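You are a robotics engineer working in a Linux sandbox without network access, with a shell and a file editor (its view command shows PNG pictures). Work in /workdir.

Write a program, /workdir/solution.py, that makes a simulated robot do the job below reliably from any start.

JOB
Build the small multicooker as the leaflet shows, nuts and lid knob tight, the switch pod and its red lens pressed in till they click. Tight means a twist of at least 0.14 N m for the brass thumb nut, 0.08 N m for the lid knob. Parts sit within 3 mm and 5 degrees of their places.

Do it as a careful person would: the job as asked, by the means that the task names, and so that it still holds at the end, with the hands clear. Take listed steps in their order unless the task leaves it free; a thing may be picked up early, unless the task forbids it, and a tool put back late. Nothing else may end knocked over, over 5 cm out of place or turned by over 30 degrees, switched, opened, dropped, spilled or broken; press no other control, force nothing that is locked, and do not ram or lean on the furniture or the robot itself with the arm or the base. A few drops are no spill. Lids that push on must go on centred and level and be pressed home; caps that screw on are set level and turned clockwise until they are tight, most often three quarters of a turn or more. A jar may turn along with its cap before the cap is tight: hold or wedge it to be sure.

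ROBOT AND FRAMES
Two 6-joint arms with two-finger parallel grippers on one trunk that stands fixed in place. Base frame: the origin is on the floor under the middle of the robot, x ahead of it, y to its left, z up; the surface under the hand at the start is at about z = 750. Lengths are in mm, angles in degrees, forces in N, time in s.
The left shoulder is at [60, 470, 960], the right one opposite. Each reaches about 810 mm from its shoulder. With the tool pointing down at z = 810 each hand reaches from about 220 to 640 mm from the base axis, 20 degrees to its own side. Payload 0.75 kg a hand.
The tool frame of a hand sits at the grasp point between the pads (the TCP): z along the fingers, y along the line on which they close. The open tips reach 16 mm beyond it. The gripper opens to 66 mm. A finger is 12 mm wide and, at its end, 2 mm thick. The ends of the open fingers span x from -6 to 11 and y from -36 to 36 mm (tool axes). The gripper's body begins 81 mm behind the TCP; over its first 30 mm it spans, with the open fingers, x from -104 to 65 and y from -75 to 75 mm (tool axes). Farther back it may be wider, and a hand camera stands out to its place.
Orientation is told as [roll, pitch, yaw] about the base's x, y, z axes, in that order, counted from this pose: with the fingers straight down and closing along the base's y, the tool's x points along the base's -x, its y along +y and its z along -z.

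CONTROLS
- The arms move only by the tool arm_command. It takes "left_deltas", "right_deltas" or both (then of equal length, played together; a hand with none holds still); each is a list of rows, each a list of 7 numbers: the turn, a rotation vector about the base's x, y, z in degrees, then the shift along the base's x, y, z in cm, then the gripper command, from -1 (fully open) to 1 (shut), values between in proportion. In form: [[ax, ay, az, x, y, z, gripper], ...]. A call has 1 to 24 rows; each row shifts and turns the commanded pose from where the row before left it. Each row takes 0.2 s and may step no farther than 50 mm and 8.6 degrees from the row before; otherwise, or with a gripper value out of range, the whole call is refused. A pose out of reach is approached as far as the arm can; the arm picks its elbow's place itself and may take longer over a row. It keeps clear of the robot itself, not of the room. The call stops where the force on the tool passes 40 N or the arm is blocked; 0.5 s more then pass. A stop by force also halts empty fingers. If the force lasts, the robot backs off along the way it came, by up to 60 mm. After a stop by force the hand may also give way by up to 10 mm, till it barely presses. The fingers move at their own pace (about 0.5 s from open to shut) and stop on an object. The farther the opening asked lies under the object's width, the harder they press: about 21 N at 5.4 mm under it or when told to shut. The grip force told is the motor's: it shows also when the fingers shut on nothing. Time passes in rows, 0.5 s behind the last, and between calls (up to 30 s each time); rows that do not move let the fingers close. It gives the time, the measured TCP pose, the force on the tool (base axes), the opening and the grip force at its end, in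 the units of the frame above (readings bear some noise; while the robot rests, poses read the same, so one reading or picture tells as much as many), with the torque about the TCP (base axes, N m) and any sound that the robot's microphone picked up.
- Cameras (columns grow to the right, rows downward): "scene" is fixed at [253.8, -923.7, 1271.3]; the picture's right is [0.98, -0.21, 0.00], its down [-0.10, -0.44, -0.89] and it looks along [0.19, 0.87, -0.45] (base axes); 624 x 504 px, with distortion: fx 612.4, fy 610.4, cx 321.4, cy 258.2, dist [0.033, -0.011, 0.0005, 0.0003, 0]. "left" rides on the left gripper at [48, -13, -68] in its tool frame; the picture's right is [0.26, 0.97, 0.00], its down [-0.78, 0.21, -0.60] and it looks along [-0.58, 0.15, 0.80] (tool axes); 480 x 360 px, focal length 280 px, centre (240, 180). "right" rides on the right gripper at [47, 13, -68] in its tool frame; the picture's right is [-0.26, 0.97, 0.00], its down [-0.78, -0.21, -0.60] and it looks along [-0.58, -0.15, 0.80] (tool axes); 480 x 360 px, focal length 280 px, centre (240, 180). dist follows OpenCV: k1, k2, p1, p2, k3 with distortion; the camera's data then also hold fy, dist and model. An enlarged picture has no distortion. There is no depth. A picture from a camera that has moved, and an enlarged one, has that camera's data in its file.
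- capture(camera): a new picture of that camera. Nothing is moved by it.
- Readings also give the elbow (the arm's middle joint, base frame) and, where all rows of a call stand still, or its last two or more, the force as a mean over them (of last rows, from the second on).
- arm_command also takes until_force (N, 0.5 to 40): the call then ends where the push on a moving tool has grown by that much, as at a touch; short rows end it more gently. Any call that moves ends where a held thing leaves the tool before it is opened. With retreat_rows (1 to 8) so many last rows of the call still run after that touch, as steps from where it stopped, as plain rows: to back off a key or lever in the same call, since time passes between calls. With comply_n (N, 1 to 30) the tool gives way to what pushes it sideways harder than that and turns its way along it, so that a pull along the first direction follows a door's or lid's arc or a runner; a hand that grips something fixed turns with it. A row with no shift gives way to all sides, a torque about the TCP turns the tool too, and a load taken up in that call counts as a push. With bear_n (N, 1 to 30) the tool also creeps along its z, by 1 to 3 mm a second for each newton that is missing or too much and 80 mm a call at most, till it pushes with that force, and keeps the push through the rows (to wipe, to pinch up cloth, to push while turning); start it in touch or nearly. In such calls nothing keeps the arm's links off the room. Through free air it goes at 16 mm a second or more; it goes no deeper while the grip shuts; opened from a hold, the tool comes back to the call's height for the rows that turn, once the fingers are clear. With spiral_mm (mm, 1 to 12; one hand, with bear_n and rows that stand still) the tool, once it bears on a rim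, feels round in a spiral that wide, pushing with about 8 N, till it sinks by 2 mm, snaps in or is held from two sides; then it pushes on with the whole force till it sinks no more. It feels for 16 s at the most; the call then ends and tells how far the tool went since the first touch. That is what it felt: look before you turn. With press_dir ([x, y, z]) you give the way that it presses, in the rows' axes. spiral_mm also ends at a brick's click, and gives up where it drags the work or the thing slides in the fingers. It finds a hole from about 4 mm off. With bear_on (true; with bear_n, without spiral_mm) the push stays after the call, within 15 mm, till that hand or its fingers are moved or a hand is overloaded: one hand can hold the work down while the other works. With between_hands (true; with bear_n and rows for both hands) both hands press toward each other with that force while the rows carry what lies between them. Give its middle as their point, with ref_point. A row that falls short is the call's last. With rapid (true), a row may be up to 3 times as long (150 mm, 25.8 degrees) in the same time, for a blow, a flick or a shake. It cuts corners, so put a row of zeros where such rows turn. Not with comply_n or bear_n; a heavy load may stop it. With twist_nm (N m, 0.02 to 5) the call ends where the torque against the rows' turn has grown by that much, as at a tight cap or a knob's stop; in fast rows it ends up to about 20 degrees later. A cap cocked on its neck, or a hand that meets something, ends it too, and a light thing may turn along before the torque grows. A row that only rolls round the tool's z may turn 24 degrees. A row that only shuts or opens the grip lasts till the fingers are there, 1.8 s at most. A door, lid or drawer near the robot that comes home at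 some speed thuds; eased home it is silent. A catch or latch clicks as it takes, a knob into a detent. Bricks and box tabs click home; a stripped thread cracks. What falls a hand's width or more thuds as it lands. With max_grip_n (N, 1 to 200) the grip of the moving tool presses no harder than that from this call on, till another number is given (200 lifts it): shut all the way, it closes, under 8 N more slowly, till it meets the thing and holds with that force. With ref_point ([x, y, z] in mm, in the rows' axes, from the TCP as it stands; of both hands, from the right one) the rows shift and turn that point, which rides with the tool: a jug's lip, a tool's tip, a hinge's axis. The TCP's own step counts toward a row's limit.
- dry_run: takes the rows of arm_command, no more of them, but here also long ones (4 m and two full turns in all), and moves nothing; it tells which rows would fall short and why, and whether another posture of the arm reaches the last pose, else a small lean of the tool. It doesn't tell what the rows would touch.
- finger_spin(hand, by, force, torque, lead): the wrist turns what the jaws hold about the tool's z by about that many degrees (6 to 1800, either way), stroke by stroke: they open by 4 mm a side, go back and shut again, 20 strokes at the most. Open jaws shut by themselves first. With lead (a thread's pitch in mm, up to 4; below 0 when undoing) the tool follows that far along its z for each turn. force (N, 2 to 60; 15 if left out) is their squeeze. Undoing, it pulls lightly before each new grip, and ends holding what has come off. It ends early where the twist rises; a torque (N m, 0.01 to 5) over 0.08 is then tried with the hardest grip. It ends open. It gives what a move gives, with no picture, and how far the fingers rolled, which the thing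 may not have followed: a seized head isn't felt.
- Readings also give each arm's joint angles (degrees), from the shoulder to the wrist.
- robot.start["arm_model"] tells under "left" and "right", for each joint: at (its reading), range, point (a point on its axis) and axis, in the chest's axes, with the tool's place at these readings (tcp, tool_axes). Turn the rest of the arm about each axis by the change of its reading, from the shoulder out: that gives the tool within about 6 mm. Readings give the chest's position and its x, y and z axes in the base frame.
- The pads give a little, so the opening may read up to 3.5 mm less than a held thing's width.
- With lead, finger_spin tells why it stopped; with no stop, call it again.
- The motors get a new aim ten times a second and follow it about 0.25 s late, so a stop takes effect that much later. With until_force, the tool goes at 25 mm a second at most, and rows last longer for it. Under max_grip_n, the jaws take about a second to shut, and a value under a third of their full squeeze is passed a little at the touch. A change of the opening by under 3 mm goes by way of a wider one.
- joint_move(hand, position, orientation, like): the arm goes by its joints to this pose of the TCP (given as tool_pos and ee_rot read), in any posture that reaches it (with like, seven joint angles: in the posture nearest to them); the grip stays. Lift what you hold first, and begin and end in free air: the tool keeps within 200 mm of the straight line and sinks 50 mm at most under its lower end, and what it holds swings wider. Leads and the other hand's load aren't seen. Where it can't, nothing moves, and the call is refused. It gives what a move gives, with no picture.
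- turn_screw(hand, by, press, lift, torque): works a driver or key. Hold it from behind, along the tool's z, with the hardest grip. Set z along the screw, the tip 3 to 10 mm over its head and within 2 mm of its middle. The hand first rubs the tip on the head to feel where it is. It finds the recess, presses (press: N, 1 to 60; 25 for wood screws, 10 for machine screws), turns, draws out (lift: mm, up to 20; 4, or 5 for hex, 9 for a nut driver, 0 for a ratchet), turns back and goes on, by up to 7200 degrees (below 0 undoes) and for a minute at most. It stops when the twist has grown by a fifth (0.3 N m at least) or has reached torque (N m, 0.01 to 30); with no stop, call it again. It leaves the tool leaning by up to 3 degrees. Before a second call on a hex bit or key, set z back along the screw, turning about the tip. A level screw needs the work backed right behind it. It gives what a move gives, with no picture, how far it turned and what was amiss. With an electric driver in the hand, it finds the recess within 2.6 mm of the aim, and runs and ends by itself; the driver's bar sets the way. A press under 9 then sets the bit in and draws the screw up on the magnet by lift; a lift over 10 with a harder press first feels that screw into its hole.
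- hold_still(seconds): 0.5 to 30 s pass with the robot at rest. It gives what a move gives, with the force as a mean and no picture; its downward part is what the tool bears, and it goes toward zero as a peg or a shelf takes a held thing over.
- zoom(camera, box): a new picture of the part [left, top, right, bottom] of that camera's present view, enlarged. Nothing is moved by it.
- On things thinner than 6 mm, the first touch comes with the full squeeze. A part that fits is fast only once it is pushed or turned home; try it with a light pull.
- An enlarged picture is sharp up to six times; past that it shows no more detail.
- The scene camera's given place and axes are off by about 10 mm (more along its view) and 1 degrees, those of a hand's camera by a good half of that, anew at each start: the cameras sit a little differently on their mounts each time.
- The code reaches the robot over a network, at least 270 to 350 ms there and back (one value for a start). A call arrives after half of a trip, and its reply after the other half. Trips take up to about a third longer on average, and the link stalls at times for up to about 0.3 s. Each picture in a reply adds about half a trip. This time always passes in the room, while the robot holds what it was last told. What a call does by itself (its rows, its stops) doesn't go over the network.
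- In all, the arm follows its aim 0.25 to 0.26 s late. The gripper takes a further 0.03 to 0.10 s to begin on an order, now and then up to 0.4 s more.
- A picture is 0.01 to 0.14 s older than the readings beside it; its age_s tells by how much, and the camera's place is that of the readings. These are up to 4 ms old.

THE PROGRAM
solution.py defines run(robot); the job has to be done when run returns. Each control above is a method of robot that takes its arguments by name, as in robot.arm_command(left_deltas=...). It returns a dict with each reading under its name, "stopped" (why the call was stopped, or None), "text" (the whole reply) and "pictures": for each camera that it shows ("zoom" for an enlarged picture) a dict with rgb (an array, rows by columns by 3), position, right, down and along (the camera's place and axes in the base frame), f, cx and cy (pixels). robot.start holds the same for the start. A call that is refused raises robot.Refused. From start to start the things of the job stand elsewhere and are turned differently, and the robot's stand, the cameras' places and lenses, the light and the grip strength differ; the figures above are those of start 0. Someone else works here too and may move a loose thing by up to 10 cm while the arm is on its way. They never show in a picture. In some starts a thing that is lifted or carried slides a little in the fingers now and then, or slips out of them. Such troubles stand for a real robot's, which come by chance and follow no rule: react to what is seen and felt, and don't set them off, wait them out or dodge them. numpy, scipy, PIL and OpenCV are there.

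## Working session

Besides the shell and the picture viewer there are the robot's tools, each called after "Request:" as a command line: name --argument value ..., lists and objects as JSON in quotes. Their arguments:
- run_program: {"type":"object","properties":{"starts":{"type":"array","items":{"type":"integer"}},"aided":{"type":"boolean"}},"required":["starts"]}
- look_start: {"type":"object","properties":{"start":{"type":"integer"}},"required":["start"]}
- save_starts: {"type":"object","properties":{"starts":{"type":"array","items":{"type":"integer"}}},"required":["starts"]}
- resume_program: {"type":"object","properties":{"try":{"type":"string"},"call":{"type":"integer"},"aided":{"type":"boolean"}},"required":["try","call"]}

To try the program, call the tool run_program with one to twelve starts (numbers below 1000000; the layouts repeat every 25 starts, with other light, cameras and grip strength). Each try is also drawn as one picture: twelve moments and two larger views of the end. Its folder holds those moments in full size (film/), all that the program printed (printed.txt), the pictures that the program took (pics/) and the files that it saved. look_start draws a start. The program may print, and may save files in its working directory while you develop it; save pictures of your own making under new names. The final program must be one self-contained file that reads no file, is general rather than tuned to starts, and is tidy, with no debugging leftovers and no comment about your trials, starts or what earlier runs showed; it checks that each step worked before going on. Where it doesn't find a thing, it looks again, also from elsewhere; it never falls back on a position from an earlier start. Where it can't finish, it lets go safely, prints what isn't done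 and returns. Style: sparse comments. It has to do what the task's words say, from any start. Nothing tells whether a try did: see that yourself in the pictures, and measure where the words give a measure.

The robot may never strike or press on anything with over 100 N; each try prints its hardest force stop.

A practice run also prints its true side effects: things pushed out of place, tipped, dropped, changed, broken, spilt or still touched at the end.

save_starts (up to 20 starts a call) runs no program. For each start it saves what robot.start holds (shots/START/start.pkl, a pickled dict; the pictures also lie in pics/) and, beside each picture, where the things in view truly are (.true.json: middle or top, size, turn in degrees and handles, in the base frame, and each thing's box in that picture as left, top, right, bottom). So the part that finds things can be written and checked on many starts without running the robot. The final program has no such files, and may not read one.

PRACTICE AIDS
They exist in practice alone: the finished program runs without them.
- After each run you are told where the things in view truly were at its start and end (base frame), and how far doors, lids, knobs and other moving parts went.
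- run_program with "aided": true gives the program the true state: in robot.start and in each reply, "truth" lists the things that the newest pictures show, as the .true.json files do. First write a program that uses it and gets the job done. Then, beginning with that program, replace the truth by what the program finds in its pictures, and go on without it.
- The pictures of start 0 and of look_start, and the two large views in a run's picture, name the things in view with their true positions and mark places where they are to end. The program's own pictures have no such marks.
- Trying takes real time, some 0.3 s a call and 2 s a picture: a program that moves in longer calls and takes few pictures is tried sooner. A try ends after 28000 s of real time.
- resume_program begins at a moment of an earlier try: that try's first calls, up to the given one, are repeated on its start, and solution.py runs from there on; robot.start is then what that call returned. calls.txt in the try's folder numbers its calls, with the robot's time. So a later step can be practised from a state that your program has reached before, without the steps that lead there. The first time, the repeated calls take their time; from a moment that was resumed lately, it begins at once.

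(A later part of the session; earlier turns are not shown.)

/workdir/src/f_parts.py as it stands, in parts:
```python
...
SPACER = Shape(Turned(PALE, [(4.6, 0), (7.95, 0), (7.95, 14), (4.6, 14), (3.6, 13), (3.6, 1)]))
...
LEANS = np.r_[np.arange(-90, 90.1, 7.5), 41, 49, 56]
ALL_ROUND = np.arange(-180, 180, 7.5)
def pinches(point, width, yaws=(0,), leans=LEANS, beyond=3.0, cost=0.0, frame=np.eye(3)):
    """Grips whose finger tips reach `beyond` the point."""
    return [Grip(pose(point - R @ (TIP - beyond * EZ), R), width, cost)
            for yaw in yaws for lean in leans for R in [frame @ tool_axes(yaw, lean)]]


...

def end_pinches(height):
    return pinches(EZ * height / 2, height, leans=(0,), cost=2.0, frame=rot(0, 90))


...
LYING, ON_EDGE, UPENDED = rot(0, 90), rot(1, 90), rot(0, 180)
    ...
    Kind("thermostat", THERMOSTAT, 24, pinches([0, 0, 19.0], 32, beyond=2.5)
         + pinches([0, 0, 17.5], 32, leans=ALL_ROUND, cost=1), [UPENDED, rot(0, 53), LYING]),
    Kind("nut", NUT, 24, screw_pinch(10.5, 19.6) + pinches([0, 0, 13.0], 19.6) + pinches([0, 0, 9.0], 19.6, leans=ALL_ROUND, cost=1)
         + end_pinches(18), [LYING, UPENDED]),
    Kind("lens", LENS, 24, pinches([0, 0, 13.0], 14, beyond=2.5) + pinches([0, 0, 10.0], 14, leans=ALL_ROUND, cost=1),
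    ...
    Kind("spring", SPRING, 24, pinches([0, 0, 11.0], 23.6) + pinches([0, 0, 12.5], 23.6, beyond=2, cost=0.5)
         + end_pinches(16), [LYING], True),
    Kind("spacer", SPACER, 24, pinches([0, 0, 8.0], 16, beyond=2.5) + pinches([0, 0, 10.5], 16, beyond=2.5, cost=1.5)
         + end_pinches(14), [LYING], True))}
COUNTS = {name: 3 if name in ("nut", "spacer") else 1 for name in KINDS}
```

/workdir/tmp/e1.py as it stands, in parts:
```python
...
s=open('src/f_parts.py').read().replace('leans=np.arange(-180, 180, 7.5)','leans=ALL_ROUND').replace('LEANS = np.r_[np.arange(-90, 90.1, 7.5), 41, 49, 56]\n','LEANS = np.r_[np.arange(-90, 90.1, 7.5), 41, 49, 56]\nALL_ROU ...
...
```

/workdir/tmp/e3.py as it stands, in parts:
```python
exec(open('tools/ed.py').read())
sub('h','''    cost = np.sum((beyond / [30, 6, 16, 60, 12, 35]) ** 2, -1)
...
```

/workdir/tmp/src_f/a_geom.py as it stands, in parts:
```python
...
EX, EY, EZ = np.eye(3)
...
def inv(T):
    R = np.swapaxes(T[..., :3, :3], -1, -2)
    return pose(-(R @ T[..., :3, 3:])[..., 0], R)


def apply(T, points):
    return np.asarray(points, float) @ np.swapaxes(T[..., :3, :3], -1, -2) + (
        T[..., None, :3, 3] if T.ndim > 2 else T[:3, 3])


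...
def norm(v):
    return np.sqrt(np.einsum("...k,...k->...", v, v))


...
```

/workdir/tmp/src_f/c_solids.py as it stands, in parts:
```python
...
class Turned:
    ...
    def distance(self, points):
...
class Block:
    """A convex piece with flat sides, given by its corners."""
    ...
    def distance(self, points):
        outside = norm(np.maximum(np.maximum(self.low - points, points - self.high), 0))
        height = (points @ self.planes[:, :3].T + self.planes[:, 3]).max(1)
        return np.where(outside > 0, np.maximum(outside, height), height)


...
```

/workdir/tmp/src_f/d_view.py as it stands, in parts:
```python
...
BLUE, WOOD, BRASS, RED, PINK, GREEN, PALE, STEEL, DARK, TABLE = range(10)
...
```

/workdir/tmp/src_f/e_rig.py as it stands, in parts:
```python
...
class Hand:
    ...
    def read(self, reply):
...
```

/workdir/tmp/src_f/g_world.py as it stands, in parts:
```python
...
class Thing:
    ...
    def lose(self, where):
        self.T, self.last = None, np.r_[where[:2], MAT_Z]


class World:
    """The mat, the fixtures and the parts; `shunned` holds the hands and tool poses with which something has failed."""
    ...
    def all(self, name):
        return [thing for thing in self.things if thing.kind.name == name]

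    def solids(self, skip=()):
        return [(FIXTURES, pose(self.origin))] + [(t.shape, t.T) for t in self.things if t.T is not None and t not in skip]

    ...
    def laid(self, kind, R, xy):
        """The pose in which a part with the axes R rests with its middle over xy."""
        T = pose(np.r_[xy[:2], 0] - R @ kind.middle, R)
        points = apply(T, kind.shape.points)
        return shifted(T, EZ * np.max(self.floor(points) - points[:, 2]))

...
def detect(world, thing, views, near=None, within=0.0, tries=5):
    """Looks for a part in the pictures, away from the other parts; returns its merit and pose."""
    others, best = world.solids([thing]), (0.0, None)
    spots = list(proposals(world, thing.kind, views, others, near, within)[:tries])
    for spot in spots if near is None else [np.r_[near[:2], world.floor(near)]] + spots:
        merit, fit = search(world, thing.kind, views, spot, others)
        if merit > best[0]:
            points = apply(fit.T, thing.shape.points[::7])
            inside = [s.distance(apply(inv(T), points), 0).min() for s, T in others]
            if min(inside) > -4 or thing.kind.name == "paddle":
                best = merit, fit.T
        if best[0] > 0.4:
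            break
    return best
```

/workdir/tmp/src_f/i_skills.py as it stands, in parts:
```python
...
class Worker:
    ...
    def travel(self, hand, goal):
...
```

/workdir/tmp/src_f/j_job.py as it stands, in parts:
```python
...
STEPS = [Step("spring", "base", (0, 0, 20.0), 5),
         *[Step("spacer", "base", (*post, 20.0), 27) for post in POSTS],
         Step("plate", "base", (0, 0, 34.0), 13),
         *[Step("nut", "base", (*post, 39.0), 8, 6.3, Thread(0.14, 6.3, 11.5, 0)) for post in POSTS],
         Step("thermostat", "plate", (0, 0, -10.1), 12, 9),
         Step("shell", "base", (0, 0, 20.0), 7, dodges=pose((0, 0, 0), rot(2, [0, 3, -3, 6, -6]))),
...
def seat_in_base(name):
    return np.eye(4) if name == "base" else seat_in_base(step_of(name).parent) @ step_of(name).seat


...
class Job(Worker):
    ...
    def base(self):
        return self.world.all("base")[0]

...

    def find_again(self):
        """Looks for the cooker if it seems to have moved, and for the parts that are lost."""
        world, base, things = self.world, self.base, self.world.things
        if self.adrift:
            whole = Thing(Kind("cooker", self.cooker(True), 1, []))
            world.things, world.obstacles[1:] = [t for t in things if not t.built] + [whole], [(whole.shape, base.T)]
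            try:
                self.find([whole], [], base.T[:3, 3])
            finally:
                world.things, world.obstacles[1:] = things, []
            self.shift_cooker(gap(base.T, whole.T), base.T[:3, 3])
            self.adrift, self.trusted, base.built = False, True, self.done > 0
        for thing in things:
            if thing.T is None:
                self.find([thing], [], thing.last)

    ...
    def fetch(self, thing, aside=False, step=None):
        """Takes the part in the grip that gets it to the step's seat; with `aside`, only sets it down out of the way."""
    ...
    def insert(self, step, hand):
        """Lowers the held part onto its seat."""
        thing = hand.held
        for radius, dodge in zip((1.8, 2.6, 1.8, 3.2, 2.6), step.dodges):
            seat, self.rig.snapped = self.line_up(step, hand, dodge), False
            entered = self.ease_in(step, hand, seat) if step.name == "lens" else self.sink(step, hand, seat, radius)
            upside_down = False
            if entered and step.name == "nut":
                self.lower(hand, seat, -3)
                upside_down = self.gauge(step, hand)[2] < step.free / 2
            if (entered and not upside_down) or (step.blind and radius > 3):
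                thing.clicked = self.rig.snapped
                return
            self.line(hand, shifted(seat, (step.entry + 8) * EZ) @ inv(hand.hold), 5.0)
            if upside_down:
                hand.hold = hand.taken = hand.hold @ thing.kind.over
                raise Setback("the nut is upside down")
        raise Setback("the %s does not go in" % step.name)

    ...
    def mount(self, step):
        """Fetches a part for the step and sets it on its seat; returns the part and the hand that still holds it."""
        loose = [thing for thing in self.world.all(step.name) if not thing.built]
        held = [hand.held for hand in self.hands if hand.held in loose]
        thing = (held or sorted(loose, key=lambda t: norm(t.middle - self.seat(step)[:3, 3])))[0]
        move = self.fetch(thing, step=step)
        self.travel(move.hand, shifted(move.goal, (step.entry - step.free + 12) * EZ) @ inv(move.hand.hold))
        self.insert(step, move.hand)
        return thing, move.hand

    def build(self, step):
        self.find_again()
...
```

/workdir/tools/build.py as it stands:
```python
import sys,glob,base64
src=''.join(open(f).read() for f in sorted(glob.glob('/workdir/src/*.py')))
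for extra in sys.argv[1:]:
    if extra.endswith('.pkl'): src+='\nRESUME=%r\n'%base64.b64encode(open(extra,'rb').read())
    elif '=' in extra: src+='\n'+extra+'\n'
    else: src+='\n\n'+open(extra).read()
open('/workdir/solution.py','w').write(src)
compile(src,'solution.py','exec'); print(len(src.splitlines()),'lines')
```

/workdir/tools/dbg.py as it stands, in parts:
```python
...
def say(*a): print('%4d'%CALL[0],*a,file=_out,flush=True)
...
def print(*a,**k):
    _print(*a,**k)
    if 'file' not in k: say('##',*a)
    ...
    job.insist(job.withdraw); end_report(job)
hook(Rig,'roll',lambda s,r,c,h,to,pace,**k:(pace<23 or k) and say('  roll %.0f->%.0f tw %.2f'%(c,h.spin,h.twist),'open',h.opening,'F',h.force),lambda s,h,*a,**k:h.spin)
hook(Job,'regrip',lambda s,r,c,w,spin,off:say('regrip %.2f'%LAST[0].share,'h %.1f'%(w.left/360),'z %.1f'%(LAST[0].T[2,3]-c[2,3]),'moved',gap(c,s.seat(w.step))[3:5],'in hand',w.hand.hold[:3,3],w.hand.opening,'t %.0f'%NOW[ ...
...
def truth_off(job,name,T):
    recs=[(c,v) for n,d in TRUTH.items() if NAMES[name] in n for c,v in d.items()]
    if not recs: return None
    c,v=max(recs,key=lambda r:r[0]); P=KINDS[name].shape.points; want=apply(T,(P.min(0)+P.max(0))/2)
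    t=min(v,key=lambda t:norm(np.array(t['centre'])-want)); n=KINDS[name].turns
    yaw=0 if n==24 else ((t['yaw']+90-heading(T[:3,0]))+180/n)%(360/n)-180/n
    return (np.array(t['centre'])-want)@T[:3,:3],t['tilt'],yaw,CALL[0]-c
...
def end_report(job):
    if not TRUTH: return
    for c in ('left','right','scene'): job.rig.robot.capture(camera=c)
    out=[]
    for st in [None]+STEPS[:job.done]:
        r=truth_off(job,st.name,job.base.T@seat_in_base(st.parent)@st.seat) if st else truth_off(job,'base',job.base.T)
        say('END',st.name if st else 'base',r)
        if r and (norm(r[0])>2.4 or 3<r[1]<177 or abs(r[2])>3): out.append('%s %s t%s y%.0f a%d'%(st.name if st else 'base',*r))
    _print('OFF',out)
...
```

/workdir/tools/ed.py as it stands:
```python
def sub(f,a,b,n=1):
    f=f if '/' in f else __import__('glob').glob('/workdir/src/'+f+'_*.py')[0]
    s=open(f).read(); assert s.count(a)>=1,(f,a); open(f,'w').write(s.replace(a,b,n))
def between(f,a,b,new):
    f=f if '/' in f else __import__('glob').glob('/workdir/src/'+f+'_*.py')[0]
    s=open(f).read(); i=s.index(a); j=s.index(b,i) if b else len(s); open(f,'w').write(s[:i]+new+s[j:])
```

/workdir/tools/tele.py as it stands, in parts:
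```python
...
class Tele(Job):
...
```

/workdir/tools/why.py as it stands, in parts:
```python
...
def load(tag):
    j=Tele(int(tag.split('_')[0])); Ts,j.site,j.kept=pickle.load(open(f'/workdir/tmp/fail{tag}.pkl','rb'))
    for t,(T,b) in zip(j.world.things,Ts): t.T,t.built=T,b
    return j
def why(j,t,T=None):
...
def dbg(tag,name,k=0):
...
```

Request:
run_program --starts '[7,9,0,2]' --aided true

```text
start 7: the program ran to its end; ended at 177 s after 56 calls; force stops 0; side effects: none; picture: runs/044_start7/film.png
truly, at the start (base frame, mm): ceramic spacer middle [250.0, 291.0, 757.0], turned -32.0 degrees; ceramic spacer middle [614.0, 57.0, 769.0], turned 59.0 degrees; ceramic spacer middle [651.0, 37.0, 757.0], turned -139.0 degrees; coil spring middle [626.0, -58.0, 770.0], turned -92.0 degrees; heating plate middle [370.0, 265.0, 769.0], turned 140.0 degrees; round thermostat middle [387.0, 64.0, 774.0], turned 83.0 degrees; cooker shell middle [587.0, 226.0, 806.0], turned 97.0 degrees; small black pot middle [551.0, -259.0, 800.0], turned 87.0 degrees; steel lid middle [375.0, -523.0, 781.0], turned 137.0 degrees; drip cup middle [637.0, -533.0, 768.0], turned -177.0 degrees; paddle holder middle [524.0, -400.0, 785.0], turned -32.0 degrees; rice paddle middle [593.0, -71.0, 829.0], turned -90.0 degrees; brass thumb nut middle [446.0, -281.0, 771.0], turned -99.0 degrees; brass thumb nut middle [653.0, -316.0, 759.0], turned -94.0 degrees; brass thumb nut middle [250.0, -244.0, 760.0], turned -88.0 degrees; switch pod middle [615.0, -415.0, 785.0], turned -77.0 degrees
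truly, at the end (base frame, mm): ceramic spacer middle [250.0, 291.0, 757.0], turned -32.0 degrees; ceramic spacer middle [614.0, 57.0, 769.0], turned 59.0 degrees; ceramic spacer middle [651.0, 37.0, 757.0], turned -139.0 degrees; coil spring middle [626.0, -58.0, 770.0], turned -92.0 degrees; heating plate middle [370.0, 265.0, 769.0], turned 140.0 degrees; round thermostat middle [387.0, 64.0, 774.0], turned 83.0 degrees; cooker shell middle [587.0, 226.0, 806.0], turned 96.0 degrees; small black pot middle [551.0, -259.0, 800.0], turned 87.0 degrees; steel lid middle [375.0, -523.0, 781.0], turned 137.0 degrees; drip cup middle [637.0, -533.0, 768.0], turned -177.0 degrees; paddle holder middle [524.0, -400.0, 785.0], turned -32.0 degrees; rice paddle middle [593.0, -71.0, 829.0], turned -90.0 degrees; brass thumb nut middle [446.0, -281.0, 771.0], turned -99.0 degrees; brass thumb nut middle [653.0, -316.0, 759.0], turned -94.0 degrees; brass thumb nut middle [250.0, -244.0, 760.0], turned -88.0 degrees; switch pod middle [615.0, -415.0, 785.0], turned -77.0 degrees
Setback: no hand can take the spring to its place
Setback: no hand can take the spring to its place
Setback: no hand can take the spring to its place
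Setback: no hand can take the spring to its place
Setback: no hand can take the spring to its place
Setback: no hand can take the spring to its place
Setback: no hand can take the spring to its place
Setback: no hand can take the spring to its place
Setback: no hand can take the spring to its place
Setback: no hand can take the spring to its place
Setback: no hand can take the spring to its place
Setback: no hand can take the spring to its place
Not done: no hand can take the spring to its place
OFF []
done 0 calls 56 t=176 cpu=93 wall=332

start 9: the program ran to its end; ended at 794 s after 377 calls; force stops 0; side effects: none; picture: runs/044_start9/film.png
truly, at the start (base frame, mm): ceramic spacer middle [513.0, 270.0, 769.0], turned -113.0 degrees; ceramic spacer middle [352.0, -9.0, 757.0], turned 27.0 degrees; ceramic spacer middle [360.0, -130.0, 757.0], turned 176.0 degrees; coil spring middle [341.0, 296.0, 758.0], turned -162.0 degrees; heating plate middle [423.0, 437.0, 769.0], turned 174.0 degrees; round thermostat middle [665.0, -34.0, 774.0], turned 18.0 degrees; cooker shell middle [702.0, 391.0, 806.0], turned -165.0 degrees; small black pot middle [657.0, -176.0, 800.0], turned -169.0 degrees; steel lid middle [459.0, -361.0, 782.0], turned -87.0 degrees; drip cup middle [645.0, -362.0, 780.0], turned 92.0 degrees; paddle holder middle [695.0, -408.0, 785.0], turned 12.0 degrees; rice paddle middle [693.0, 29.0, 829.0], turned -90.0 degrees; brass thumb nut middle [398.0, -231.0, 771.0], turned 43.0 degrees; brass thumb nut middle [347.0, -176.0, 759.0], turned 176.0 degrees; brass thumb nut middle [354.0, -232.0, 759.0], turned -62.0 degrees; switch pod middle [607.0, -448.0, 773.0], turned -75.0 degrees
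truly, at the end (base frame, mm): ceramic spacer middle [434.0, -199.0, 789.0], turned -81.0 degrees; ceramic spacer middle [547.0, -193.0, 789.0], turned 63.0 degrees; heating plate middle [477.0, -170.0, 803.0], turned 123.0 degrees; round thermostat middle [665.0, -34.0, 774.0], turned 18.0 degrees; cooker shell middle [702.0, 391.0, 806.0], turned -165.0 degrees; small black pot middle [657.0, -176.0, 800.0], turned -169.0 degrees; steel lid middle [459.0, -361.0, 782.0], turned -87.0 degrees; drip cup middle [645.0, -362.0, 780.0], turned 92.0 degrees; paddle holder middle [695.0, -408.0, 785.0], turned 12.0 degrees; rice paddle middle [693.0, 29.0, 829.0], turned -90.0 degrees; brass thumb nut middle [548.0, -193.0, 810.0], turned -101.0 degrees; brass thumb nut middle [347.0, -176.0, 759.0], turned 176.0 degrees; brass thumb nut middle [354.0, -232.0, 759.0], turned -62.0 degrees; switch pod middle [607.0, -448.0, 773.0], turned -75.0 degrees; pilot lens middle [562.0, -433.0, 760.0], turned -166.0 degrees; lid knob middle [772.0, -315.0, 762.0], turned -99.0 degrees
Setback: the fingers missed the nut
Setback: 'Hand' object has no attribute 'force'
Setback: 'Hand' object has no attribute 'force'
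Setback: 'Hand' object has no attribute 'force'
Setback: 'Hand' object has no attribute 'force'
Setback: 'Hand' object has no attribute 'force'
Setback: 'Hand' object has no attribute 'force'
Setback: 'Hand' object has no attribute 'force'
Setback: 'Hand' object has no attribute 'force'
Setback: 'Hand' object has no attribute 'force'
Setback: 'Hand' object has no attribute 'force'
Setback: 'Hand' object has no attribute 'force'
Not done: 'Hand' object has no attribute 'force'
OFF ['spring [-3.  -3.5  0.1] t0 y0 a1', 'spacer [-2.8 -4.4  0. ] t0 y0 a0', 'spacer [ 96.2 -61.5   0. ] t0 y0 a0', 'spacer [-2.5 -2.5  0. ] t0 y0 a0', 'plate [-22.3 -14.7   0. ] t0 y-1 a0']
done 5 calls 377 t=792 cpu=118 wall=1214

start 0: the program ran to its end; ended at 684 s after 325 calls; force stops 0; side effects: none; picture: runs/044_start0/film.png
truly, at the start (base frame, mm): ceramic spacer middle [336.0, 174.0, 769.0], turned -58.0 degrees; ceramic spacer middle [300.0, 142.0, 769.0], turned -96.0 degrees; ceramic spacer middle [590.0, 161.0, 769.0], turned 115.0 degrees; coil spring middle [495.0, 175.0, 770.0], turned 6.0 degrees; heating plate middle [348.0, 380.0, 769.0], turned -90.0 degrees; round thermostat middle [387.0, 153.0, 774.0], turned 61.0 degrees; cooker shell middle [535.0, 332.0, 806.0], turned -90.0 degrees; small black pot middle [557.0, -160.0, 800.0], turned -166.0 degrees; steel lid middle [337.0, -390.0, 782.0], turned -115.0 degrees; drip cup middle [594.0, -439.0, 768.0], turned -92.0 degrees; paddle holder middle [613.0, -385.0, 785.0], turned -19.0 degrees; rice paddle middle [593.0, 29.0, 829.0], turned -90.0 degrees; brass thumb nut middle [430.0, -95.0, 771.0], turned 12.0 degrees; brass thumb nut middle [288.0, 22.0, 771.0], turned -64.0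 degrees; brass thumb nut middle [406.0, -258.0, 771.0], turned 176.0 degrees; switch pod middle [596.0, -304.0, 785.0], turned -12.0 degrees
truly, at the end (base frame, mm): ceramic spacer middle [475.0, 119.0, 789.0], turned 164.0 degrees; heating plate middle [426.0, 101.0, 803.0], turned -70.0 degrees; round thermostat middle [433.0, 451.0, 774.0], turned 106.0 degrees; cooker shell middle [535.0, 332.0, 806.0], turned -90.0 degrees; small black pot middle [557.0, -160.0, 800.0], turned -166.0 degrees; steel lid middle [337.0, -390.0, 782.0], turned -115.0 degrees; drip cup middle [594.0, -439.0, 768.0], turned -92.0 degrees; paddle holder middle [613.0, -385.0, 785.0], turned -19.0 degrees; rice paddle middle [593.0, 29.0, 829.0], turned -90.0 degrees; brass thumb nut middle [475.0, 119.0, 810.0], turned -66.0 degrees; switch pod middle [596.0, -304.0, 785.0], turned -12.0 degrees; pilot lens middle [246.0, 46.0, 760.0], turned 139.0 degrees; lid knob middle [290.0, -157.0, 774.0], turned 53.0 degrees
Setback: stopped in row 8 (right hand): the held thing left the tool; the commanded pose is now the measured one
Setback: 'Hand' object has no attribute 'force'
Setback: 'Hand' object has no attribute 'force'
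Setback: 'Hand' object has no attribute 'force'
Setback: 'Hand' object has no attribute 'force'
Setback: 'Hand' object has no attribute 'force'
Setback: 'Hand' object has no attribute 'force'
Setback: 'Hand' object has no attribute 'force'
Setback: 'Hand' object has no attribute 'force'
Setback: 'Hand' object has no attribute 'force'
Setback: 'Hand' object has no attribute 'force'
Setback: the nut does not show on its thread
Not done: the nut does not show on its thread
OFF ['spring [-4.1  1.7  0.1] t0 y0 a1', 'spacer [-5.4 13.7  0. ] t0 y0 a0', 'spacer [ 93.6 -43.4   0. ] t0 y0 a0', 'spacer [93.6 70.9  0. ] t0 y0 a0', 'plate [-3.3  3.6  0. ] t0 y11 a0']
done 5 calls 325 t=682 cpu=113 wall=1132

start 2: the program ran to its end; ended at 737 s after 342 calls; force stops 0; side effects: none; picture: runs/044_start2/film.png
truly, at the start (base frame, mm): ceramic spacer middle [358.0, 261.0, 769.0], turned -90.0 degrees; ceramic spacer middle [415.0, 278.0, 769.0], turned 120.0 degrees; ceramic spacer middle [304.0, 196.0, 769.0], turned 47.0 degrees; coil spring middle [475.0, 236.0, 770.0], turned 179.0 degrees; heating plate middle [298.0, 439.0, 769.0], turned -170.0 degrees; round thermostat middle [207.0, 250.0, 762.0], turned 100.0 degrees; cooker shell middle [517.0, 446.0, 806.0], turned -113.0 degrees; small black pot middle [536.0, -100.0, 800.0], turned 6.0 degrees; steel lid middle [305.0, -342.0, 782.0], turned 114.0 degrees; drip cup middle [619.0, -265.0, 768.0], turned 25.0 degrees; paddle holder middle [607.0, -322.0, 779.0], turned -116.0 degrees; rice paddle middle [543.0, 79.0, 829.0], turned -90.0 degrees; brass thumb nut middle [369.0, -98.0, 771.0], turned -170.0 degrees; switch pod middle [452.0, -244.0, 785.0], turned -112.0 degrees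; pilot lens middle [398.0, -63.0, 772.0], turned 176.0 degrees; lid knob middle [498.0, -331.0, 774.0], turned 67.0 degrees
truly, at the end (base frame, mm): ceramic spacer middle [336.0, 161.0, 789.0], turned -122.0 degrees; ceramic spacer middle [330.0, 47.0, 789.0], turned 43.0 degrees; ceramic spacer middle [431.0, 98.0, 789.0], turned 57.0 degrees; heating plate middle [359.0, 114.0, 803.0], turned 27.0 degrees; round thermostat middle [207.0, 250.0, 762.0], turned 100.0 degrees; cooker shell middle [517.0, 446.0, 806.0], turned -113.0 degrees; small black pot middle [536.0, -100.0, 800.0], turned 6.0 degrees; steel lid middle [305.0, -342.0, 782.0], turned 114.0 degrees; paddle holder middle [607.0, -322.0, 779.0], turned -116.0 degrees; rice paddle middle [543.0, 79.0, 829.0], turned -90.0 degrees; brass thumb nut middle [431.0, 99.0, 810.0], turned 166.0 degrees; switch pod middle [452.0, -244.0, 785.0], turned -112.0 degrees; pilot lens middle [398.0, -63.0, 772.0], turned 176.0 degrees; lid knob middle [498.0, -331.0, 774.0], turned 67.0 degrees
Setback: 'Hand' object has no attribute 'force'
Setback: 'Hand' object has no attribute 'force'
Setback: 'Hand' object has no attribute 'force'
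Setback: 'Hand' object has no attribute 'force'
Setback: 'Hand' object has no attribute 'force'
Setback: 'Hand' object has no attribute 'force'
Setback: 'Hand' object has no attribute 'force'
Setback: 'Hand' object has no attribute 'force'
Setback: 'Hand' object has no attribute 'force'
Setback: 'Hand' object has no attribute 'force'
Setback: 'Hand' object has no attribute 'force'
Setback: 'Hand' object has no attribute 'force'
Not done: 'Hand' object has no attribute 'force'
OFF ['base [ 36.  -15.2  -0.5] t0 y7 a324', 'spring [4.  6.6 0.1] t0 y0 a1', 'spacer [ 3.1 10.1  0. ] t0 y0 a0', 'spacer [-0.3  3.   0. ] t0 y0 a0', 'spacer [8.6 3.5 0. ] t0 y0 a0', 'plate [-17.   16.6   0. ] t0 y4 a0']
done 5 calls 342 t=735 cpu=137 wall=1217
```

```bash
cd /workdir && sed -i "s/,'F',h.force),lambda/,'F',s.robot.last.get(h.name+'_contact_force')),lambda/" tools/dbg.py && grep -n "h.force" tools/dbg.py; grep -h "built\|site" runs/044_start{0,2,9}/trace.txt; grep -n -B14 -A6 "missed the nut" runs/044_start9/trace.txt | cut -c1-170; grep -n "found" runs/044_start7/trace.txt | cut -c1-900
```

```text
  62 site [415.1  86.5 762. ] 11.4 origin [449.6  29.4 762. ]
  88 built spring TRUE [-3.4  2.2  0.1] tilt 0 yaw 0 age 0
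 109 built spacer TRUE [-4.1  1.3  0. ] tilt 0 yaw 0 age 0
 127 built spacer TRUE [-3.9  2.   0. ] tilt 0 yaw 0 age 0
 145 built spacer TRUE [-4.7  2.1  0. ] tilt 0 yaw 0 age 0
 170 built plate TRUE [-3.2  0.8  0. ] tilt 0 yaw -0 age 0
  56 site [354.3  98.6 762. ] -11.5 origin [389.3  81.4 762. ]
  75 built spring TRUE [ 7.5 -0.4  0.1] tilt 0 yaw 0 age 0
  94 built spacer TRUE [ 6.9 -0.5  0. ] tilt 0 yaw 0 age 0
 112 built spacer TRUE [ 6.5 -0.9  0. ] tilt 0 yaw 0 age 0
 133 built spacer TRUE [ 7.2 -0.7  0. ] tilt 0 yaw 0 age 0
 159 built plate TRUE [-13.4  10.4   0. ] tilt 0 yaw 0 age 0
  65 site [ 485.9 -155.8  762. ] -22.7 origin [546.9  31.8 762. ]
 106 built spring TRUE [-0.3 -2.7  0.1] tilt 0 yaw 0 age 0
 131 built spacer TRUE [-0.  -3.3  0. ] tilt 0 yaw 0 age 0
 152 built spacer TRUE [-1.4 -2.4  0. ] tilt 0 yaw 0 age 0
 187 built spacer TRUE [-0.2 -1.7  0. ] tilt 0 yaw 0 age 0
 223 built plate TRUE [-20.  -14.3   0. ] tilt 0 yaw -0 age 0
179- 218   touch [-0.2  0.1  0.  -0.  -0.9  2.3] F [-1.0, -1.2, 3.3]
180- 220   touch [-0.   0.3  0.1 -0.9  0.7  0.2] F [2.2, 2.8, -2.1]
181- 222 travel right [ 467. -183.  926.] err [ 0.2 -0.2  0.1 -0.2 -0.1  1.3]
182- 223   cooker 0.68/0.72 len 3323 [-0.1 -0.2 -0.2  0. ]
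183- 223   parent 0.73 len 3011 [-0.1  0.1 -0.   0.1  0.1 -0. ]
184- 223 inspect 0.74/0.75 [-0.1  0.2  0.2 -0.2] [-0.2  0.  -0.   0.   0.  -0.1]
185- 223 built plate TRUE [-20.  -14.3   0. ] tilt 0 yaw -0 age 0
186- 223 ===== nut t=462 cpu=98 wall=706
187- 223 PICK nut right [ 400. -229.  771.] tilt 0 -> seat tilt 0
188- 224 travel right [ 400. -229.  849.] err [ 0.1 -0.1 -0.2 -1.3 -1.   0.4]
189- 226   search 0.49 share 0.77
190- 226 confirm nut True [-0.5  0.1 -0.  -0.1 -0.2 -0. ] tilt 0 drift [ 0.1  0.   0.  -0.2  0.3 -0.1]
191- 228   settle [-0.2 -0.6  0.8] 2
192- 229   settle [0.1 1.2 0. ] 1
193: 230 ## Setback: the fingers missed the nut
194- 232   touch [ 0.2 -0.2  0.   0.9  1.   0.4] F [0.2, 1.0, -2.3]
195- 232 ===== nut t=480 cpu=100 wall=723
196- 232 PICK nut right [ 400. -229.  771.] tilt 0 -> seat tilt 0
197- 233 travel right [ 400. -229.  849.] err [ 0.   0.4 -0.1 -1.  -0.9  1.1]
198- 235   search 0.00 share 0.17
199- 235 found [('nut', 407, -259, 771, 0)]
23:  39 found [('base', 442, -71, 785, 0), ('shell', 584, 227, 806, 0), ('pot', 548, -260, 800, 0), ('lid', 372, -524, 781, 10), ('plate', 375, 274, 768, 1), ('paddle', 587, -72, 829, 1), ('holder', 521, -401, 785, 0), ('pod', 615, -415, 785, 1), ('cup', 634, -534, 768, 1), ('knob', 248, -314, 763, 0), ('thermostat', 384, 63, 774, 0), ('nut', 443, -282, 771, 0), ('nut', 247, -245, 760, 90), ('nut', 650, -317, 759, 0), ('lens', 408, -262, 773, 0), ('spring', 623, -59, 770, 1), ('spacer', 611, 56, 769, 0), ('spacer', 648, 36, 757, 0), ('spacer', 588, -69, 770, 91)]
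```

```bash
cd /workdir && grep -n -B6 -A32 "left the tool" runs/044_start0/trace.txt | cut -c1-200 | head -70; grep -n "gauge" -B3 -A1 runs/044_start{0,2,9}/trace.txt | cut -c1-170
```

```text
159- 172 travel right [434. -96. 848.] err [-0.3 -0.1  0.2 -0.9  1.5  0.1]
160- 174   search 0.52 share 0.70
161- 174 confirm nut True [-0.7  0.2  0.   0.  -0.4 -0. ] tilt 1 drift [ 0.1  0.   0.  -0.  -0.5  0.1]
162- 175   settle [-1.3 -0.7 -1. ] 1
163- 176   settle [-0.7 -0.3 -0.1] 1
164- 177 picked True open 18.7 of 19.6
165: 178 STOPPED arm_command stopped in row 8 (right hand): the held thing left the tool; the commanded pose is now the measured one
166: 178 ## Setback: stopped in row 8 (right hand): the held thing left the tool; the commanded pose is now the measured one
167- 179 ===== nut t=366 cpu=97 wall=616
168- 180 travel right [ 353. -121.  957.] err [-0.1 -0.1  0.4  4.3 -0.6 -6.6]
169- 181 found [('nut', 431, -98, 771, 0)]
170- 181 PICK nut left [388. 279. 771.] tilt 0 -> seat tilt 0
171- 183 travel left [388. 279. 848.] err [-0.3  0.2  0.1 -1.2 -1.2 -4.5]
172- 185   search 0.62 share 0.73
173- 185 confirm nut True [-0.7  0.3 -0.  -1.1 -0.2 -0.1] tilt 1 drift [-0.1  0.   0.  -0.1 -0.6 -0.1]
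174- 186   settle [-0.4  0.3 -0.5] 1
175- 187   settle [ 0.8  0.5 -0. ] 1
176- 188 picked True open 18.7 of 19.6
177- 189 travel left [480. 100. 847.] err [-0.3 -0.1 -0.3  1.6 -1.2  2.1]
178- 191   size_up 0.69 len 858 [-0.5  0.1 -0.   0.6  0.1 -0. ] open 18.7
179- 191   cooker 0.68/0.69 len 5076 [-0.  -0.  -0.1  0. ]
180- 191   parent 0.70 len 3355 [0.1 0.1 0.2 0.1 0.2 0.1]
181- 193   size_up 0.70 len 866 [-0.4 -0.2 -0.   0.5  0.1 -0. ] open 18.7
182- 193   parent 0.79 len 1137 [-0.   0.1 -0.  -0.4 -0.  -0.2]
183- 193 lined up [-0.1  0.1  0.  -0.5 -0.1 12.7]
184- 194   touch [-0.1 -0.   0.  -0.1  0.4  1.1] F [-1.8, 1.8, 4.4]
185- 195   touch [-0.1 -0.   0.1  0.2  0.2  8.2] F [-1.9, 1.9, 11.1]
186- 197   size_up 0.74 len 706 [-0.7  1.1  0.   0.4  0.2 -0.2] open 18.5
187- 197   gauge [0.1 0.2 5.4]
188- 198 ## Setback: 'Hand' object has no attribute 'force'
189- 198 Traceback (most recent call last):
190-  File "solution.py", line 2099, in insist
191-    return action(*arguments)
192-  File "solution.py", line 2589, in g
193-    r=f(self,*a,**k)
194-  File "solution.py", line 2499, in build
195-    self.screw(self.screwing)
196-    ~~~~~~~~~~^^^^^^^^^^^^^^^
197-  File "solution.py", line 2410, in screw
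198-    stopped = rig.roll(hand, high, 23 if work.left - (high - before) > 250 else 12, twist_nm=0.04)
runs/044_start0/trace.txt-184- 194   touch [-0.1 -0.   0.  -0.1  0.4  1.1] F [-1.8, 1.8, 4.4]
runs/044_start0/trace.txt-185- 195   touch [-0.1 -0.   0.1  0.2  0.2  8.2] F [-1.9, 1.9, 11.1]
runs/044_start0/trace.txt-186- 197   size_up 0.74 len 706 [-0.7  1.1  0.   0.4  0.2 -0.2] open 18.5
runs/044_start0/trace.txt:187: 197   gauge [0.1 0.2 5.4]
runs/044_start0/trace.txt-188- 198 ## Setback: 'Hand' object has no attribute 'force'
--
runs/044_start2/trace.txt-182- 192   touch [-0.1 -0.2 -0.1  0.6 -1.  -0.5] F [2.2, 0.0, 2.2]
runs/044_start2/trace.txt-183- 193   touch [-0.2 -0.2 -0.1  0.7 -0.9  6.6] F [-1.3, 1.7, 11.0]
runs/044_start2/trace.txt-184- 195   size_up 0.65 len 713 [ 0.4  1.2 -0.1 -1.2  0.  -1.9] open 18.3
runs/044_start2/trace.txt:185: 195   gauge [1.1 0.1 3.9]
runs/044_start2/trace.txt-186- 196 ## Setback: 'Hand' object has no attribute 'force'
--
runs/044_start9/trace.txt-218- 253   touch [-0.2  0.4 -0.  -0.6 -1.7  1.1] F [-6.8, -3.7, 2.0]
runs/044_start9/trace.txt-219- 254   touch [-0.2  0.3 -0.  -0.3 -1.7  8.1] F [-6.8, -3.8, 9.7]
runs/044_start9/trace.txt-220- 256   size_up 0.81 len 728 [ 0.1  0.6 -0.  -0.6  0.1 -0.3] open 18.3
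runs/044_start9/trace.txt:221: 256   gauge [ 0.7 -0.5  4.4]
runs/044_start9/trace.txt-222- 257 ## Setback: 'Hand' object has no attribute 'force'
```

```bash
cd /workdir && cat > tmp/e7.py <<'E'
exec(open('tools/ed.py').read())
sub('g',"""            inside = [s.distance(apply(inv(T), points), 0).min() for s, T in others]
            if min(inside) > -4 or thing.kind.name == "paddle":
""","""            depth = -np.min([s.distance(apply(inv(T), points), 0) for s, T in others], 0)
            if (depth.max() < 4 and np.mean(depth > 0.5) < 0.12) or thing.kind.name == "paddle":
""")
sub('j',"[2] < step.free / 2","[2] < step.free / 3")
sub('j',"""        move = self.fetch(thing, step=step)
        self.travel(move.hand,""","""        try:
            move = self.fetch(thing, step=step)
        except Impasse:
            self.doubt(thing.middle)
            raise
        self.travel(move.hand,""")
sub('j',"""    def find_again(self):""","""    def doubt(self, point):
        \"\"\"Counts the small parts that lie about the point as lost, so that they are looked at anew.\"\"\"
        for thing in self.world.things:
            free = not thing.built and thing.T is not None and all(hand.held is not thing for hand in self.hands)
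            if free and thing.shape.radius < 45 and norm(thing.middle - point) < 80:
                thing.lose(thing.middle)

    def find_again(self):""")
sub('/workdir/tools/dbg.py',"""    out=[]
""","""    out=[]; ref=truth_off(job,'shell',job.base.T@seat_in_base('shell')); ref=ref[0] if job.done>9 else 0
""")
sub('/workdir/tools/dbg.py',"""        say('END',""","""        if not r or r[3]>400 or (st and st.name in('plate','spacer','nut') and abs(r[0][2])<2): continue
        r=(r[0]-ref,)+r[1:]
        say('END',""")
E
python tmp/e7.py; cat tools/dev.py | head -40; cat > tmp/w3.py <<'E'
import sys; sys.argv=sys.argv[:1]
exec(open('/workdir/tools/why.py').read())
def from_run(k,path):
    j=Tele(k); S=pickle.load(open(path,'rb')); j.rig.cal.x=S['x']; W=j.world=World(S['origin']); W.leaflet=Block(PALE,S['leaflet'])
    for t,(T,b) in zip(W.things,S['things']): t.T,t.built=T,b
    j.site,j.kept,j.done=S['site'],S['kept'],S['done']; return j
if __name__=='x':
    j=from_run(7,'/workdir/runs/044_start7/state_56.pkl'); W=j.world
    f=W.all('spacer')[2]; pts=apply(f.T,SPACER.points[::7]); d=-np.min([s.distance(apply(inv(T),pts),0) for s,T in W.solids([f])],0); print(d.max(),np.mean(d>.5))
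    f.T=W.laid(f.kind,np.eye(3),[247,291]); print(W.origin,W.all('spring')[0].middle-W.origin)
    try: j.build(STEPS[0])
    except Setback as e: print(e)
    print(j.out,[t.kind.name for t in j.fixed])
    W.things=[t for t in W.things if t.kind.name in('base','spring')]; why(j,W.all('spring')[0])
E
timeout 500 python tmp/w3.py
```

```text
import sys,pickle,json,glob,os
sys.path.insert(0,'/workdir/tools')
for _f in sorted(glob.glob('/workdir/src/*.py')): exec(compile(open(_f).read(),_f,'exec'))
np.set_printoptions(suppress=True,precision=2,linewidth=200)
from mont import mont
from tr import truth
CH={'left':Chain(-1,[60,470,960]),'right':Chain(1,[60,-470,960])}
def picq(h,p): return CH[h].inverse(pose(p['position'],Rotation.from_matrix(np.array([p['right'],p['down'],p['along']]).T).as_matrix())@inv(MOUNTS[h]))
exec(open('/workdir/tools/draw.py').read())
exec(open('/workdir/tools/tune.py').read())
exec(open('/workdir/tools/plot.py').read())
exec(open('/workdir/tools/sv.py').read())
exec(open('/workdir/tools/lg.py').read())
2.767069398044714 0.16393442622950818
[442.2 -71.2 762. ] [180.5  11.9   7.8]
no hand can take the spring to its place
[] []Traceback (most recent call last):
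  File "/workdir/tmp/w3.py", line 14, in <module>
    W.things=[t for t in W.things if t.kind.name in('base','spring')]; why(j,W.all('spring')[0])
                                                                       ~~~^^^^^^^^^^^^^^^^^^^^^^
  File "<string>", line 9, in why
  File "/workdir/src/a_geom.py", line 55, in apply
    return np.asarray(points, float) @ np.swapaxes(T[..., :3, :3], -1, -2) + (
                                                   ~^^^^^^^^^^^^^
TypeError: 'NoneType' object is not subscriptable
```

```bash
cd /workdir && cat > tmp/e7.py <<'E'
exec(open('tools/ed.py').read())
sub('f',"""def end_pinches(height):""","""def top_pinches(height, width):
    \"\"\"Leaning grips that take the part with the lower edge of the pads, and so reach over what stands before it.\"\"\"
    return pinches(EZ * (height + 1.5), width, leans=LEANS[np.abs(np.abs(LEANS) - 45) < 16], beyond=9.5, cost=3.0)


def end_pinches(height):""")
sub('f',"""pinches([0, 0, 8.0], 16, beyond=2.5) + pinches([0, 0, 10.5], 16, beyond=2.5, cost=1.5)
         + end_pinches(14)""","""pinches([0, 0, 8.0], 16, beyond=2.5) + top_pinches(13, 16) + end_pinches(14)""")
sub('f',"""         + end_pinches(16)""","""         + top_pinches(15.8, 23.6) + end_pinches(16)""")
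sub('f',"""         + end_pinches(18)""","""         + top_pinches(16, 19.6) + end_pinches(18)""")
sub('f',"""leans=ALL_ROUND, cost=1),
         [LYING], presses""","""leans=ALL_ROUND, cost=1)
         + top_pinches(15, 14), [LYING], presses""")
sub('f',"""         + pinches([0, 0, 17.5], 32, leans=ALL_ROUND, cost=1), [UPENDED""","""         + pinches([0, 0, 17.5], 32, leans=ALL_ROUND, cost=1) + top_pinches(22, 32), [UPENDED""")
E
python tmp/e7.py; sed -i 's/^    try: j.build(STEPS\[0\])/    sp=W.all("spring")[0]; T0=sp.T\n    try: j.build(STEPS[0])/; s/^    W.things=\[t for/    sp.T=T0; sp.built=False; W.things=[t for/' tmp/w3.py; timeout 500 python tmp/w3.py
```

```text
2.767069398044714 0.16393442622950818
[442.2 -71.2 762. ] [180.5  11.9   7.8]
['paddle:r(t40>49 e49>78)>[ 427. -373.]', 'spring:r(t38>38 e43>94)>[ 560. -481.]', 'spring:r(t0>0 e79>79)'] []
spring [622.7 -59.3 769.8] tilt 1 d [772, 697] front 674.0 cost 66.47153
   room -1.7 right tilt 38 elbow 43 hover ok True stage 0 ball [  8.1  24.8 -13.    7.5] fix
   room -2.6 right tilt 41 elbow 49 hover ok True stage 0 ball [  8.1  24.8 -13.    7.5] fix
   room -3.2 right tilt 45 elbow 40 hover ok True stage 0 ball [  8.1 -24.8 -13.    7.5] fix
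   room -3.3 right tilt 38 elbow 46 hover ok True stage 0 ball [  8.1  24.8 -13.    7.5] fix
```

```bash
cd /workdir && python tools/build.py tools/dbg.py; python -m pyflakes solution.py 2>/dev/null | head; grep -n "\.force\b" solution.py | head
```

```text
2726 lines
```

Request:
run_program --starts '[7,9,0,2]' --aided true

```text
start 7: the program ran to its end; ended at 2407 s after 1111 calls; force stops 2, the hardest at 40 N; side effects: none; picture: runs/045_start7/film.png
truly, at the start (base frame, mm): ceramic spacer middle [250.0, 291.0, 757.0], turned -32.0 degrees; ceramic spacer middle [614.0, 57.0, 769.0], turned 59.0 degrees; ceramic spacer middle [651.0, 37.0, 757.0], turned -139.0 degrees; coil spring middle [626.0, -58.0, 770.0], turned -92.0 degrees; heating plate middle [370.0, 265.0, 769.0], turned 140.0 degrees; round thermostat middle [387.0, 64.0, 774.0], turned 83.0 degrees; cooker shell middle [587.0, 226.0, 806.0], turned 97.0 degrees; small black pot middle [551.0, -259.0, 800.0], turned 87.0 degrees; steel lid middle [375.0, -523.0, 781.0], turned 137.0 degrees; drip cup middle [637.0, -533.0, 768.0], turned -177.0 degrees; paddle holder middle [524.0, -400.0, 785.0], turned -32.0 degrees; rice paddle middle [593.0, -71.0, 829.0], turned -90.0 degrees; brass thumb nut middle [446.0, -281.0, 771.0], turned -99.0 degrees; brass thumb nut middle [653.0, -316.0, 759.0], turned -94.0 degrees; brass thumb nut middle [250.0, -244.0, 760.0], turned -88.0 degrees; switch pod middle [615.0, -415.0, 785.0], turned -77.0 degrees
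truly, at the end (base frame, mm): ceramic spacer middle [455.0, -116.0, 789.0], turned -100.0 degrees; cooker shell middle [390.0, -108.0, 826.0], turned -94.0 degrees; small black pot middle [390.0, -109.0, 848.0], turned -162.0 degrees; steel lid middle [390.0, -109.0, 900.0], turned 1.0 degrees; paddle holder middle [382.0, -212.0, 837.0], turned 85.0 degrees; switch pod middle [278.0, -102.0, 797.0], turned -94.0 degrees; pilot lens middle [281.0, -102.0, 825.0], turned -176.0 degrees; lid knob middle [390.0, -109.0, 925.0], turned 117.0 degrees
Setback: stopped in row 3 (right hand): the force on the tool passed its limit at 40 N (the readings are from after the stop); the commanded pose is now the measured one
Setback: the fingers do not get round the spring
Setback: the fingers do not get round the spacer
Setback: stopped in row 3 (left hand): the force on the tool passed its limit at 40 N (the readings are from after the stop); the commanded pose is now the measured one
Setback: the pot has slid in the fingers
Setback: the pot is not on its seat
Setback: the pot cannot be found
Setback: the fingers missed the pot
Setback: stopped in row 9 (right hand): the held thing left the tool; the commanded pose is now the measured one
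Setback: no hand can take the paddle to its place
Setback: no hand can take the paddle to its place
Setback: no hand can take the paddle to its place
Setback: no hand can take the paddle to its place
Setback: no hand can take the paddle to its place
Setback: no hand can take the paddle to its place
Setback: no hand can take the paddle to its place
Setback: no hand can take the paddle to its place
Setback: no hand can take the paddle to its place
Setback: no hand can take the paddle to its place
Setback: no hand can take the paddle to its place
Setback: no hand can take the paddle to its place
Not done: no hand can take the paddle to its place
OFF []
done 17 calls 1111 t=2405 cpu=500 wall=4346

start 9: the program ran to its end; ended at 4410 s after 1612 calls; force stops 0; side effects: none; picture: runs/045_start9/film.png
truly, at the start (base frame, mm): ceramic spacer middle [513.0, 270.0, 769.0], turned -113.0 degrees; ceramic spacer middle [352.0, -9.0, 757.0], turned 27.0 degrees; ceramic spacer middle [360.0, -130.0, 757.0], turned 176.0 degrees; coil spring middle [341.0, 296.0, 758.0], turned -162.0 degrees; heating plate middle [423.0, 437.0, 769.0], turned 174.0 degrees; round thermostat middle [665.0, -34.0, 774.0], turned 18.0 degrees; cooker shell middle [702.0, 391.0, 806.0], turned -165.0 degrees; small black pot middle [657.0, -176.0, 800.0], turned -169.0 degrees; steel lid middle [459.0, -361.0, 782.0], turned -87.0 degrees; drip cup middle [645.0, -362.0, 780.0], turned 92.0 degrees; paddle holder middle [695.0, -408.0, 785.0], turned 12.0 degrees; rice paddle middle [693.0, 29.0, 829.0], turned -90.0 degrees; brass thumb nut middle [398.0, -231.0, 771.0], turned 43.0 degrees; brass thumb nut middle [347.0, -176.0, 759.0], turned 176.0 degrees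; brass thumb nut middle [354.0, -232.0, 759.0], turned -62.0 degrees; switch pod middle [607.0, -448.0, 773.0], turned -75.0 degrees
truly, at the end (base frame, mm): ceramic spacer middle [408.0, -204.0, 789.0], turned -90.0 degrees; ceramic spacer middle [522.0, -207.0, 789.0], turned 58.0 degrees; coil spring middle [467.0, -172.0, 790.0], turned -170.0 degrees; heating plate middle [454.0, -179.0, 803.0], turned 118.0 degrees; cooker shell middle [453.0, 368.0, 806.0], turned 58.0 degrees; small black pot middle [668.0, -295.0, 800.0], turned 3.0 degrees; steel lid middle [459.0, -361.0, 782.0], turned -87.0 degrees; drip cup middle [652.0, -501.0, 768.0], turned 120.0 degrees; paddle holder middle [695.0, -408.0, 785.0], turned 12.0 degrees; rice paddle middle [693.0, 29.0, 829.0], turned -90.0 degrees; brass thumb nut middle [523.0, -207.0, 810.0], turned -66.0 degrees; brass thumb nut middle [468.0, -106.0, 810.0], turned 94.0 degrees; brass thumb nut middle [408.0, -204.0, 810.0], turned -86.0 degrees; switch pod middle [607.0, -448.0, 773.0], turned -75.0 degrees; pilot lens middle [562.0, -433.0, 760.0], turned -166.0 degrees; lid knob middle [772.0, -315.0, 762.0], turned -99.0 degrees
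Setback: the fingers missed the thermostat
Setback: the thermostat cannot be found
Setback: the thermostat cannot be found
Setback: the thermostat cannot be found
Setback: the thermostat cannot be found
Setback: the thermostat cannot be found
Setback: the thermostat cannot be found
Setback: the thermostat cannot be found
Setback: the thermostat cannot be found
Setback: the thermostat cannot be found
Setback: the thermostat cannot be found
Setback: the thermostat cannot be found
Not done: the thermostat cannot be found
OFF []
done 8 calls 1612 t=4409 cpu=1179 wall=7013

start 0: the program ran to its end; ended at 2188 s after 1081 calls; force stops 0; side effects: none; picture: runs/045_start0/film.png
truly, at the start (base frame, mm): ceramic spacer middle [336.0, 174.0, 769.0], turned -58.0 degrees; ceramic spacer middle [300.0, 142.0, 769.0], turned -96.0 degrees; ceramic spacer middle [590.0, 161.0, 769.0], turned 115.0 degrees; coil spring middle [495.0, 175.0, 770.0], turned 6.0 degrees; heating plate middle [348.0, 380.0, 769.0], turned -90.0 degrees; round thermostat middle [387.0, 153.0, 774.0], turned 61.0 degrees; cooker shell middle [535.0, 332.0, 806.0], turned -90.0 degrees; small black pot middle [557.0, -160.0, 800.0], turned -166.0 degrees; steel lid middle [337.0, -390.0, 782.0], turned -115.0 degrees; drip cup middle [594.0, -439.0, 768.0], turned -92.0 degrees; paddle holder middle [613.0, -385.0, 785.0], turned -19.0 degrees; rice paddle middle [593.0, 29.0, 829.0], turned -90.0 degrees; brass thumb nut middle [430.0, -95.0, 771.0], turned 12.0 degrees; brass thumb nut middle [288.0, 22.0, 771.0], turned -64.0 degrees; brass thumb nut middle [406.0, -258.0, 771.0], turned 176.0 degrees; switch pod middle [596.0, -304.0, 785.0], turned -12.0 degrees
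truly, at the end (base frame, mm): cooker shell middle [423.0, 103.0, 826.0], turned -98.0 degrees; small black pot middle [424.0, 100.0, 848.0], turned -141.0 degrees; steel lid middle [423.0, 101.0, 900.0], turned 2.0 degrees; paddle holder middle [408.0, 0.0, 837.0], turned 82.0 degrees; switch pod middle [312.0, 117.0, 797.0], turned -99.0 degrees; pilot lens middle [315.0, 117.0, 825.0], turned -86.0 degrees; lid knob middle [423.0, 101.0, 925.0], turned 29.0 degrees
Setback: the plate does not go in
Setback: the plate has slid in the fingers
Setback: the plate does not go in
Setback: the plate does not go in
Setback: the plate has slid in the fingers
Setback: the fingers missed the nut
Setback: the cooker is not where it was
Setback: the fingers do not get round the pot
Setback: the pot has slid in the fingers
OFF ['paddle [-0.3 -0.4  3. ] t2 y-89 a1']
done 18 calls 1081 t=2186 cpu=309 wall=4247

start 2: the program ran to its end; ended at 1967 s after 942 calls; force stops 0; side effects: none; picture: runs/045_start2/film.png
truly, at the start (base frame, mm): ceramic spacer middle [358.0, 261.0, 769.0], turned -90.0 degrees; ceramic spacer middle [415.0, 278.0, 769.0], turned 120.0 degrees; ceramic spacer middle [304.0, 196.0, 769.0], turned 47.0 degrees; coil spring middle [475.0, 236.0, 770.0], turned 179.0 degrees; heating plate middle [298.0, 439.0, 769.0], turned -170.0 degrees; round thermostat middle [207.0, 250.0, 762.0], turned 100.0 degrees; cooker shell middle [517.0, 446.0, 806.0], turned -113.0 degrees; small black pot middle [536.0, -100.0, 800.0], turned 6.0 degrees; steel lid middle [305.0, -342.0, 782.0], turned 114.0 degrees; drip cup middle [619.0, -265.0, 768.0], turned 25.0 degrees; paddle holder middle [607.0, -322.0, 779.0], turned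 -116.0 degrees; rice paddle middle [543.0, 79.0, 829.0], turned -90.0 degrees; brass thumb nut middle [369.0, -98.0, 771.0], turned -170.0 degrees; switch pod middle [452.0, -244.0, 785.0], turned -112.0 degrees; pilot lens middle [398.0, -63.0, 772.0], turned 176.0 degrees; lid knob middle [498.0, -331.0, 774.0], turned 67.0 degrees
truly, at the end (base frame, mm): cooker shell middle [344.0, 75.0, 826.0], turned -84.0 degrees; small black pot middle [344.0, 73.0, 848.0], turned 27.0 degrees; steel lid middle [344.0, 74.0, 900.0], turned -153.0 degrees; drip cup middle [333.0, 175.0, 832.0], turned 96.0 degrees; paddle holder middle [356.0, -28.0, 837.0], turned -84.0 degrees; rice paddle middle [355.0, -27.0, 886.0], turned -175.0 degrees; switch pod middle [233.0, 62.0, 797.0], turned -84.0 degrees; pilot lens middle [236.0, 62.0, 825.0], turned 67.0 degrees; lid knob middle [344.0, 74.0, 925.0], turned -123.0 degrees
Setback: the fingers do not get round the nut
Setback: no hand can take the cup to its place
Setback: no hand can take the holder to its place
Setback: the paddle is not on its seat
OFF ['paddle [0.3 1.3 4. ] t3 y89 a0']
done 18 calls 942 t=1966 cpu=350 wall=3758
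```

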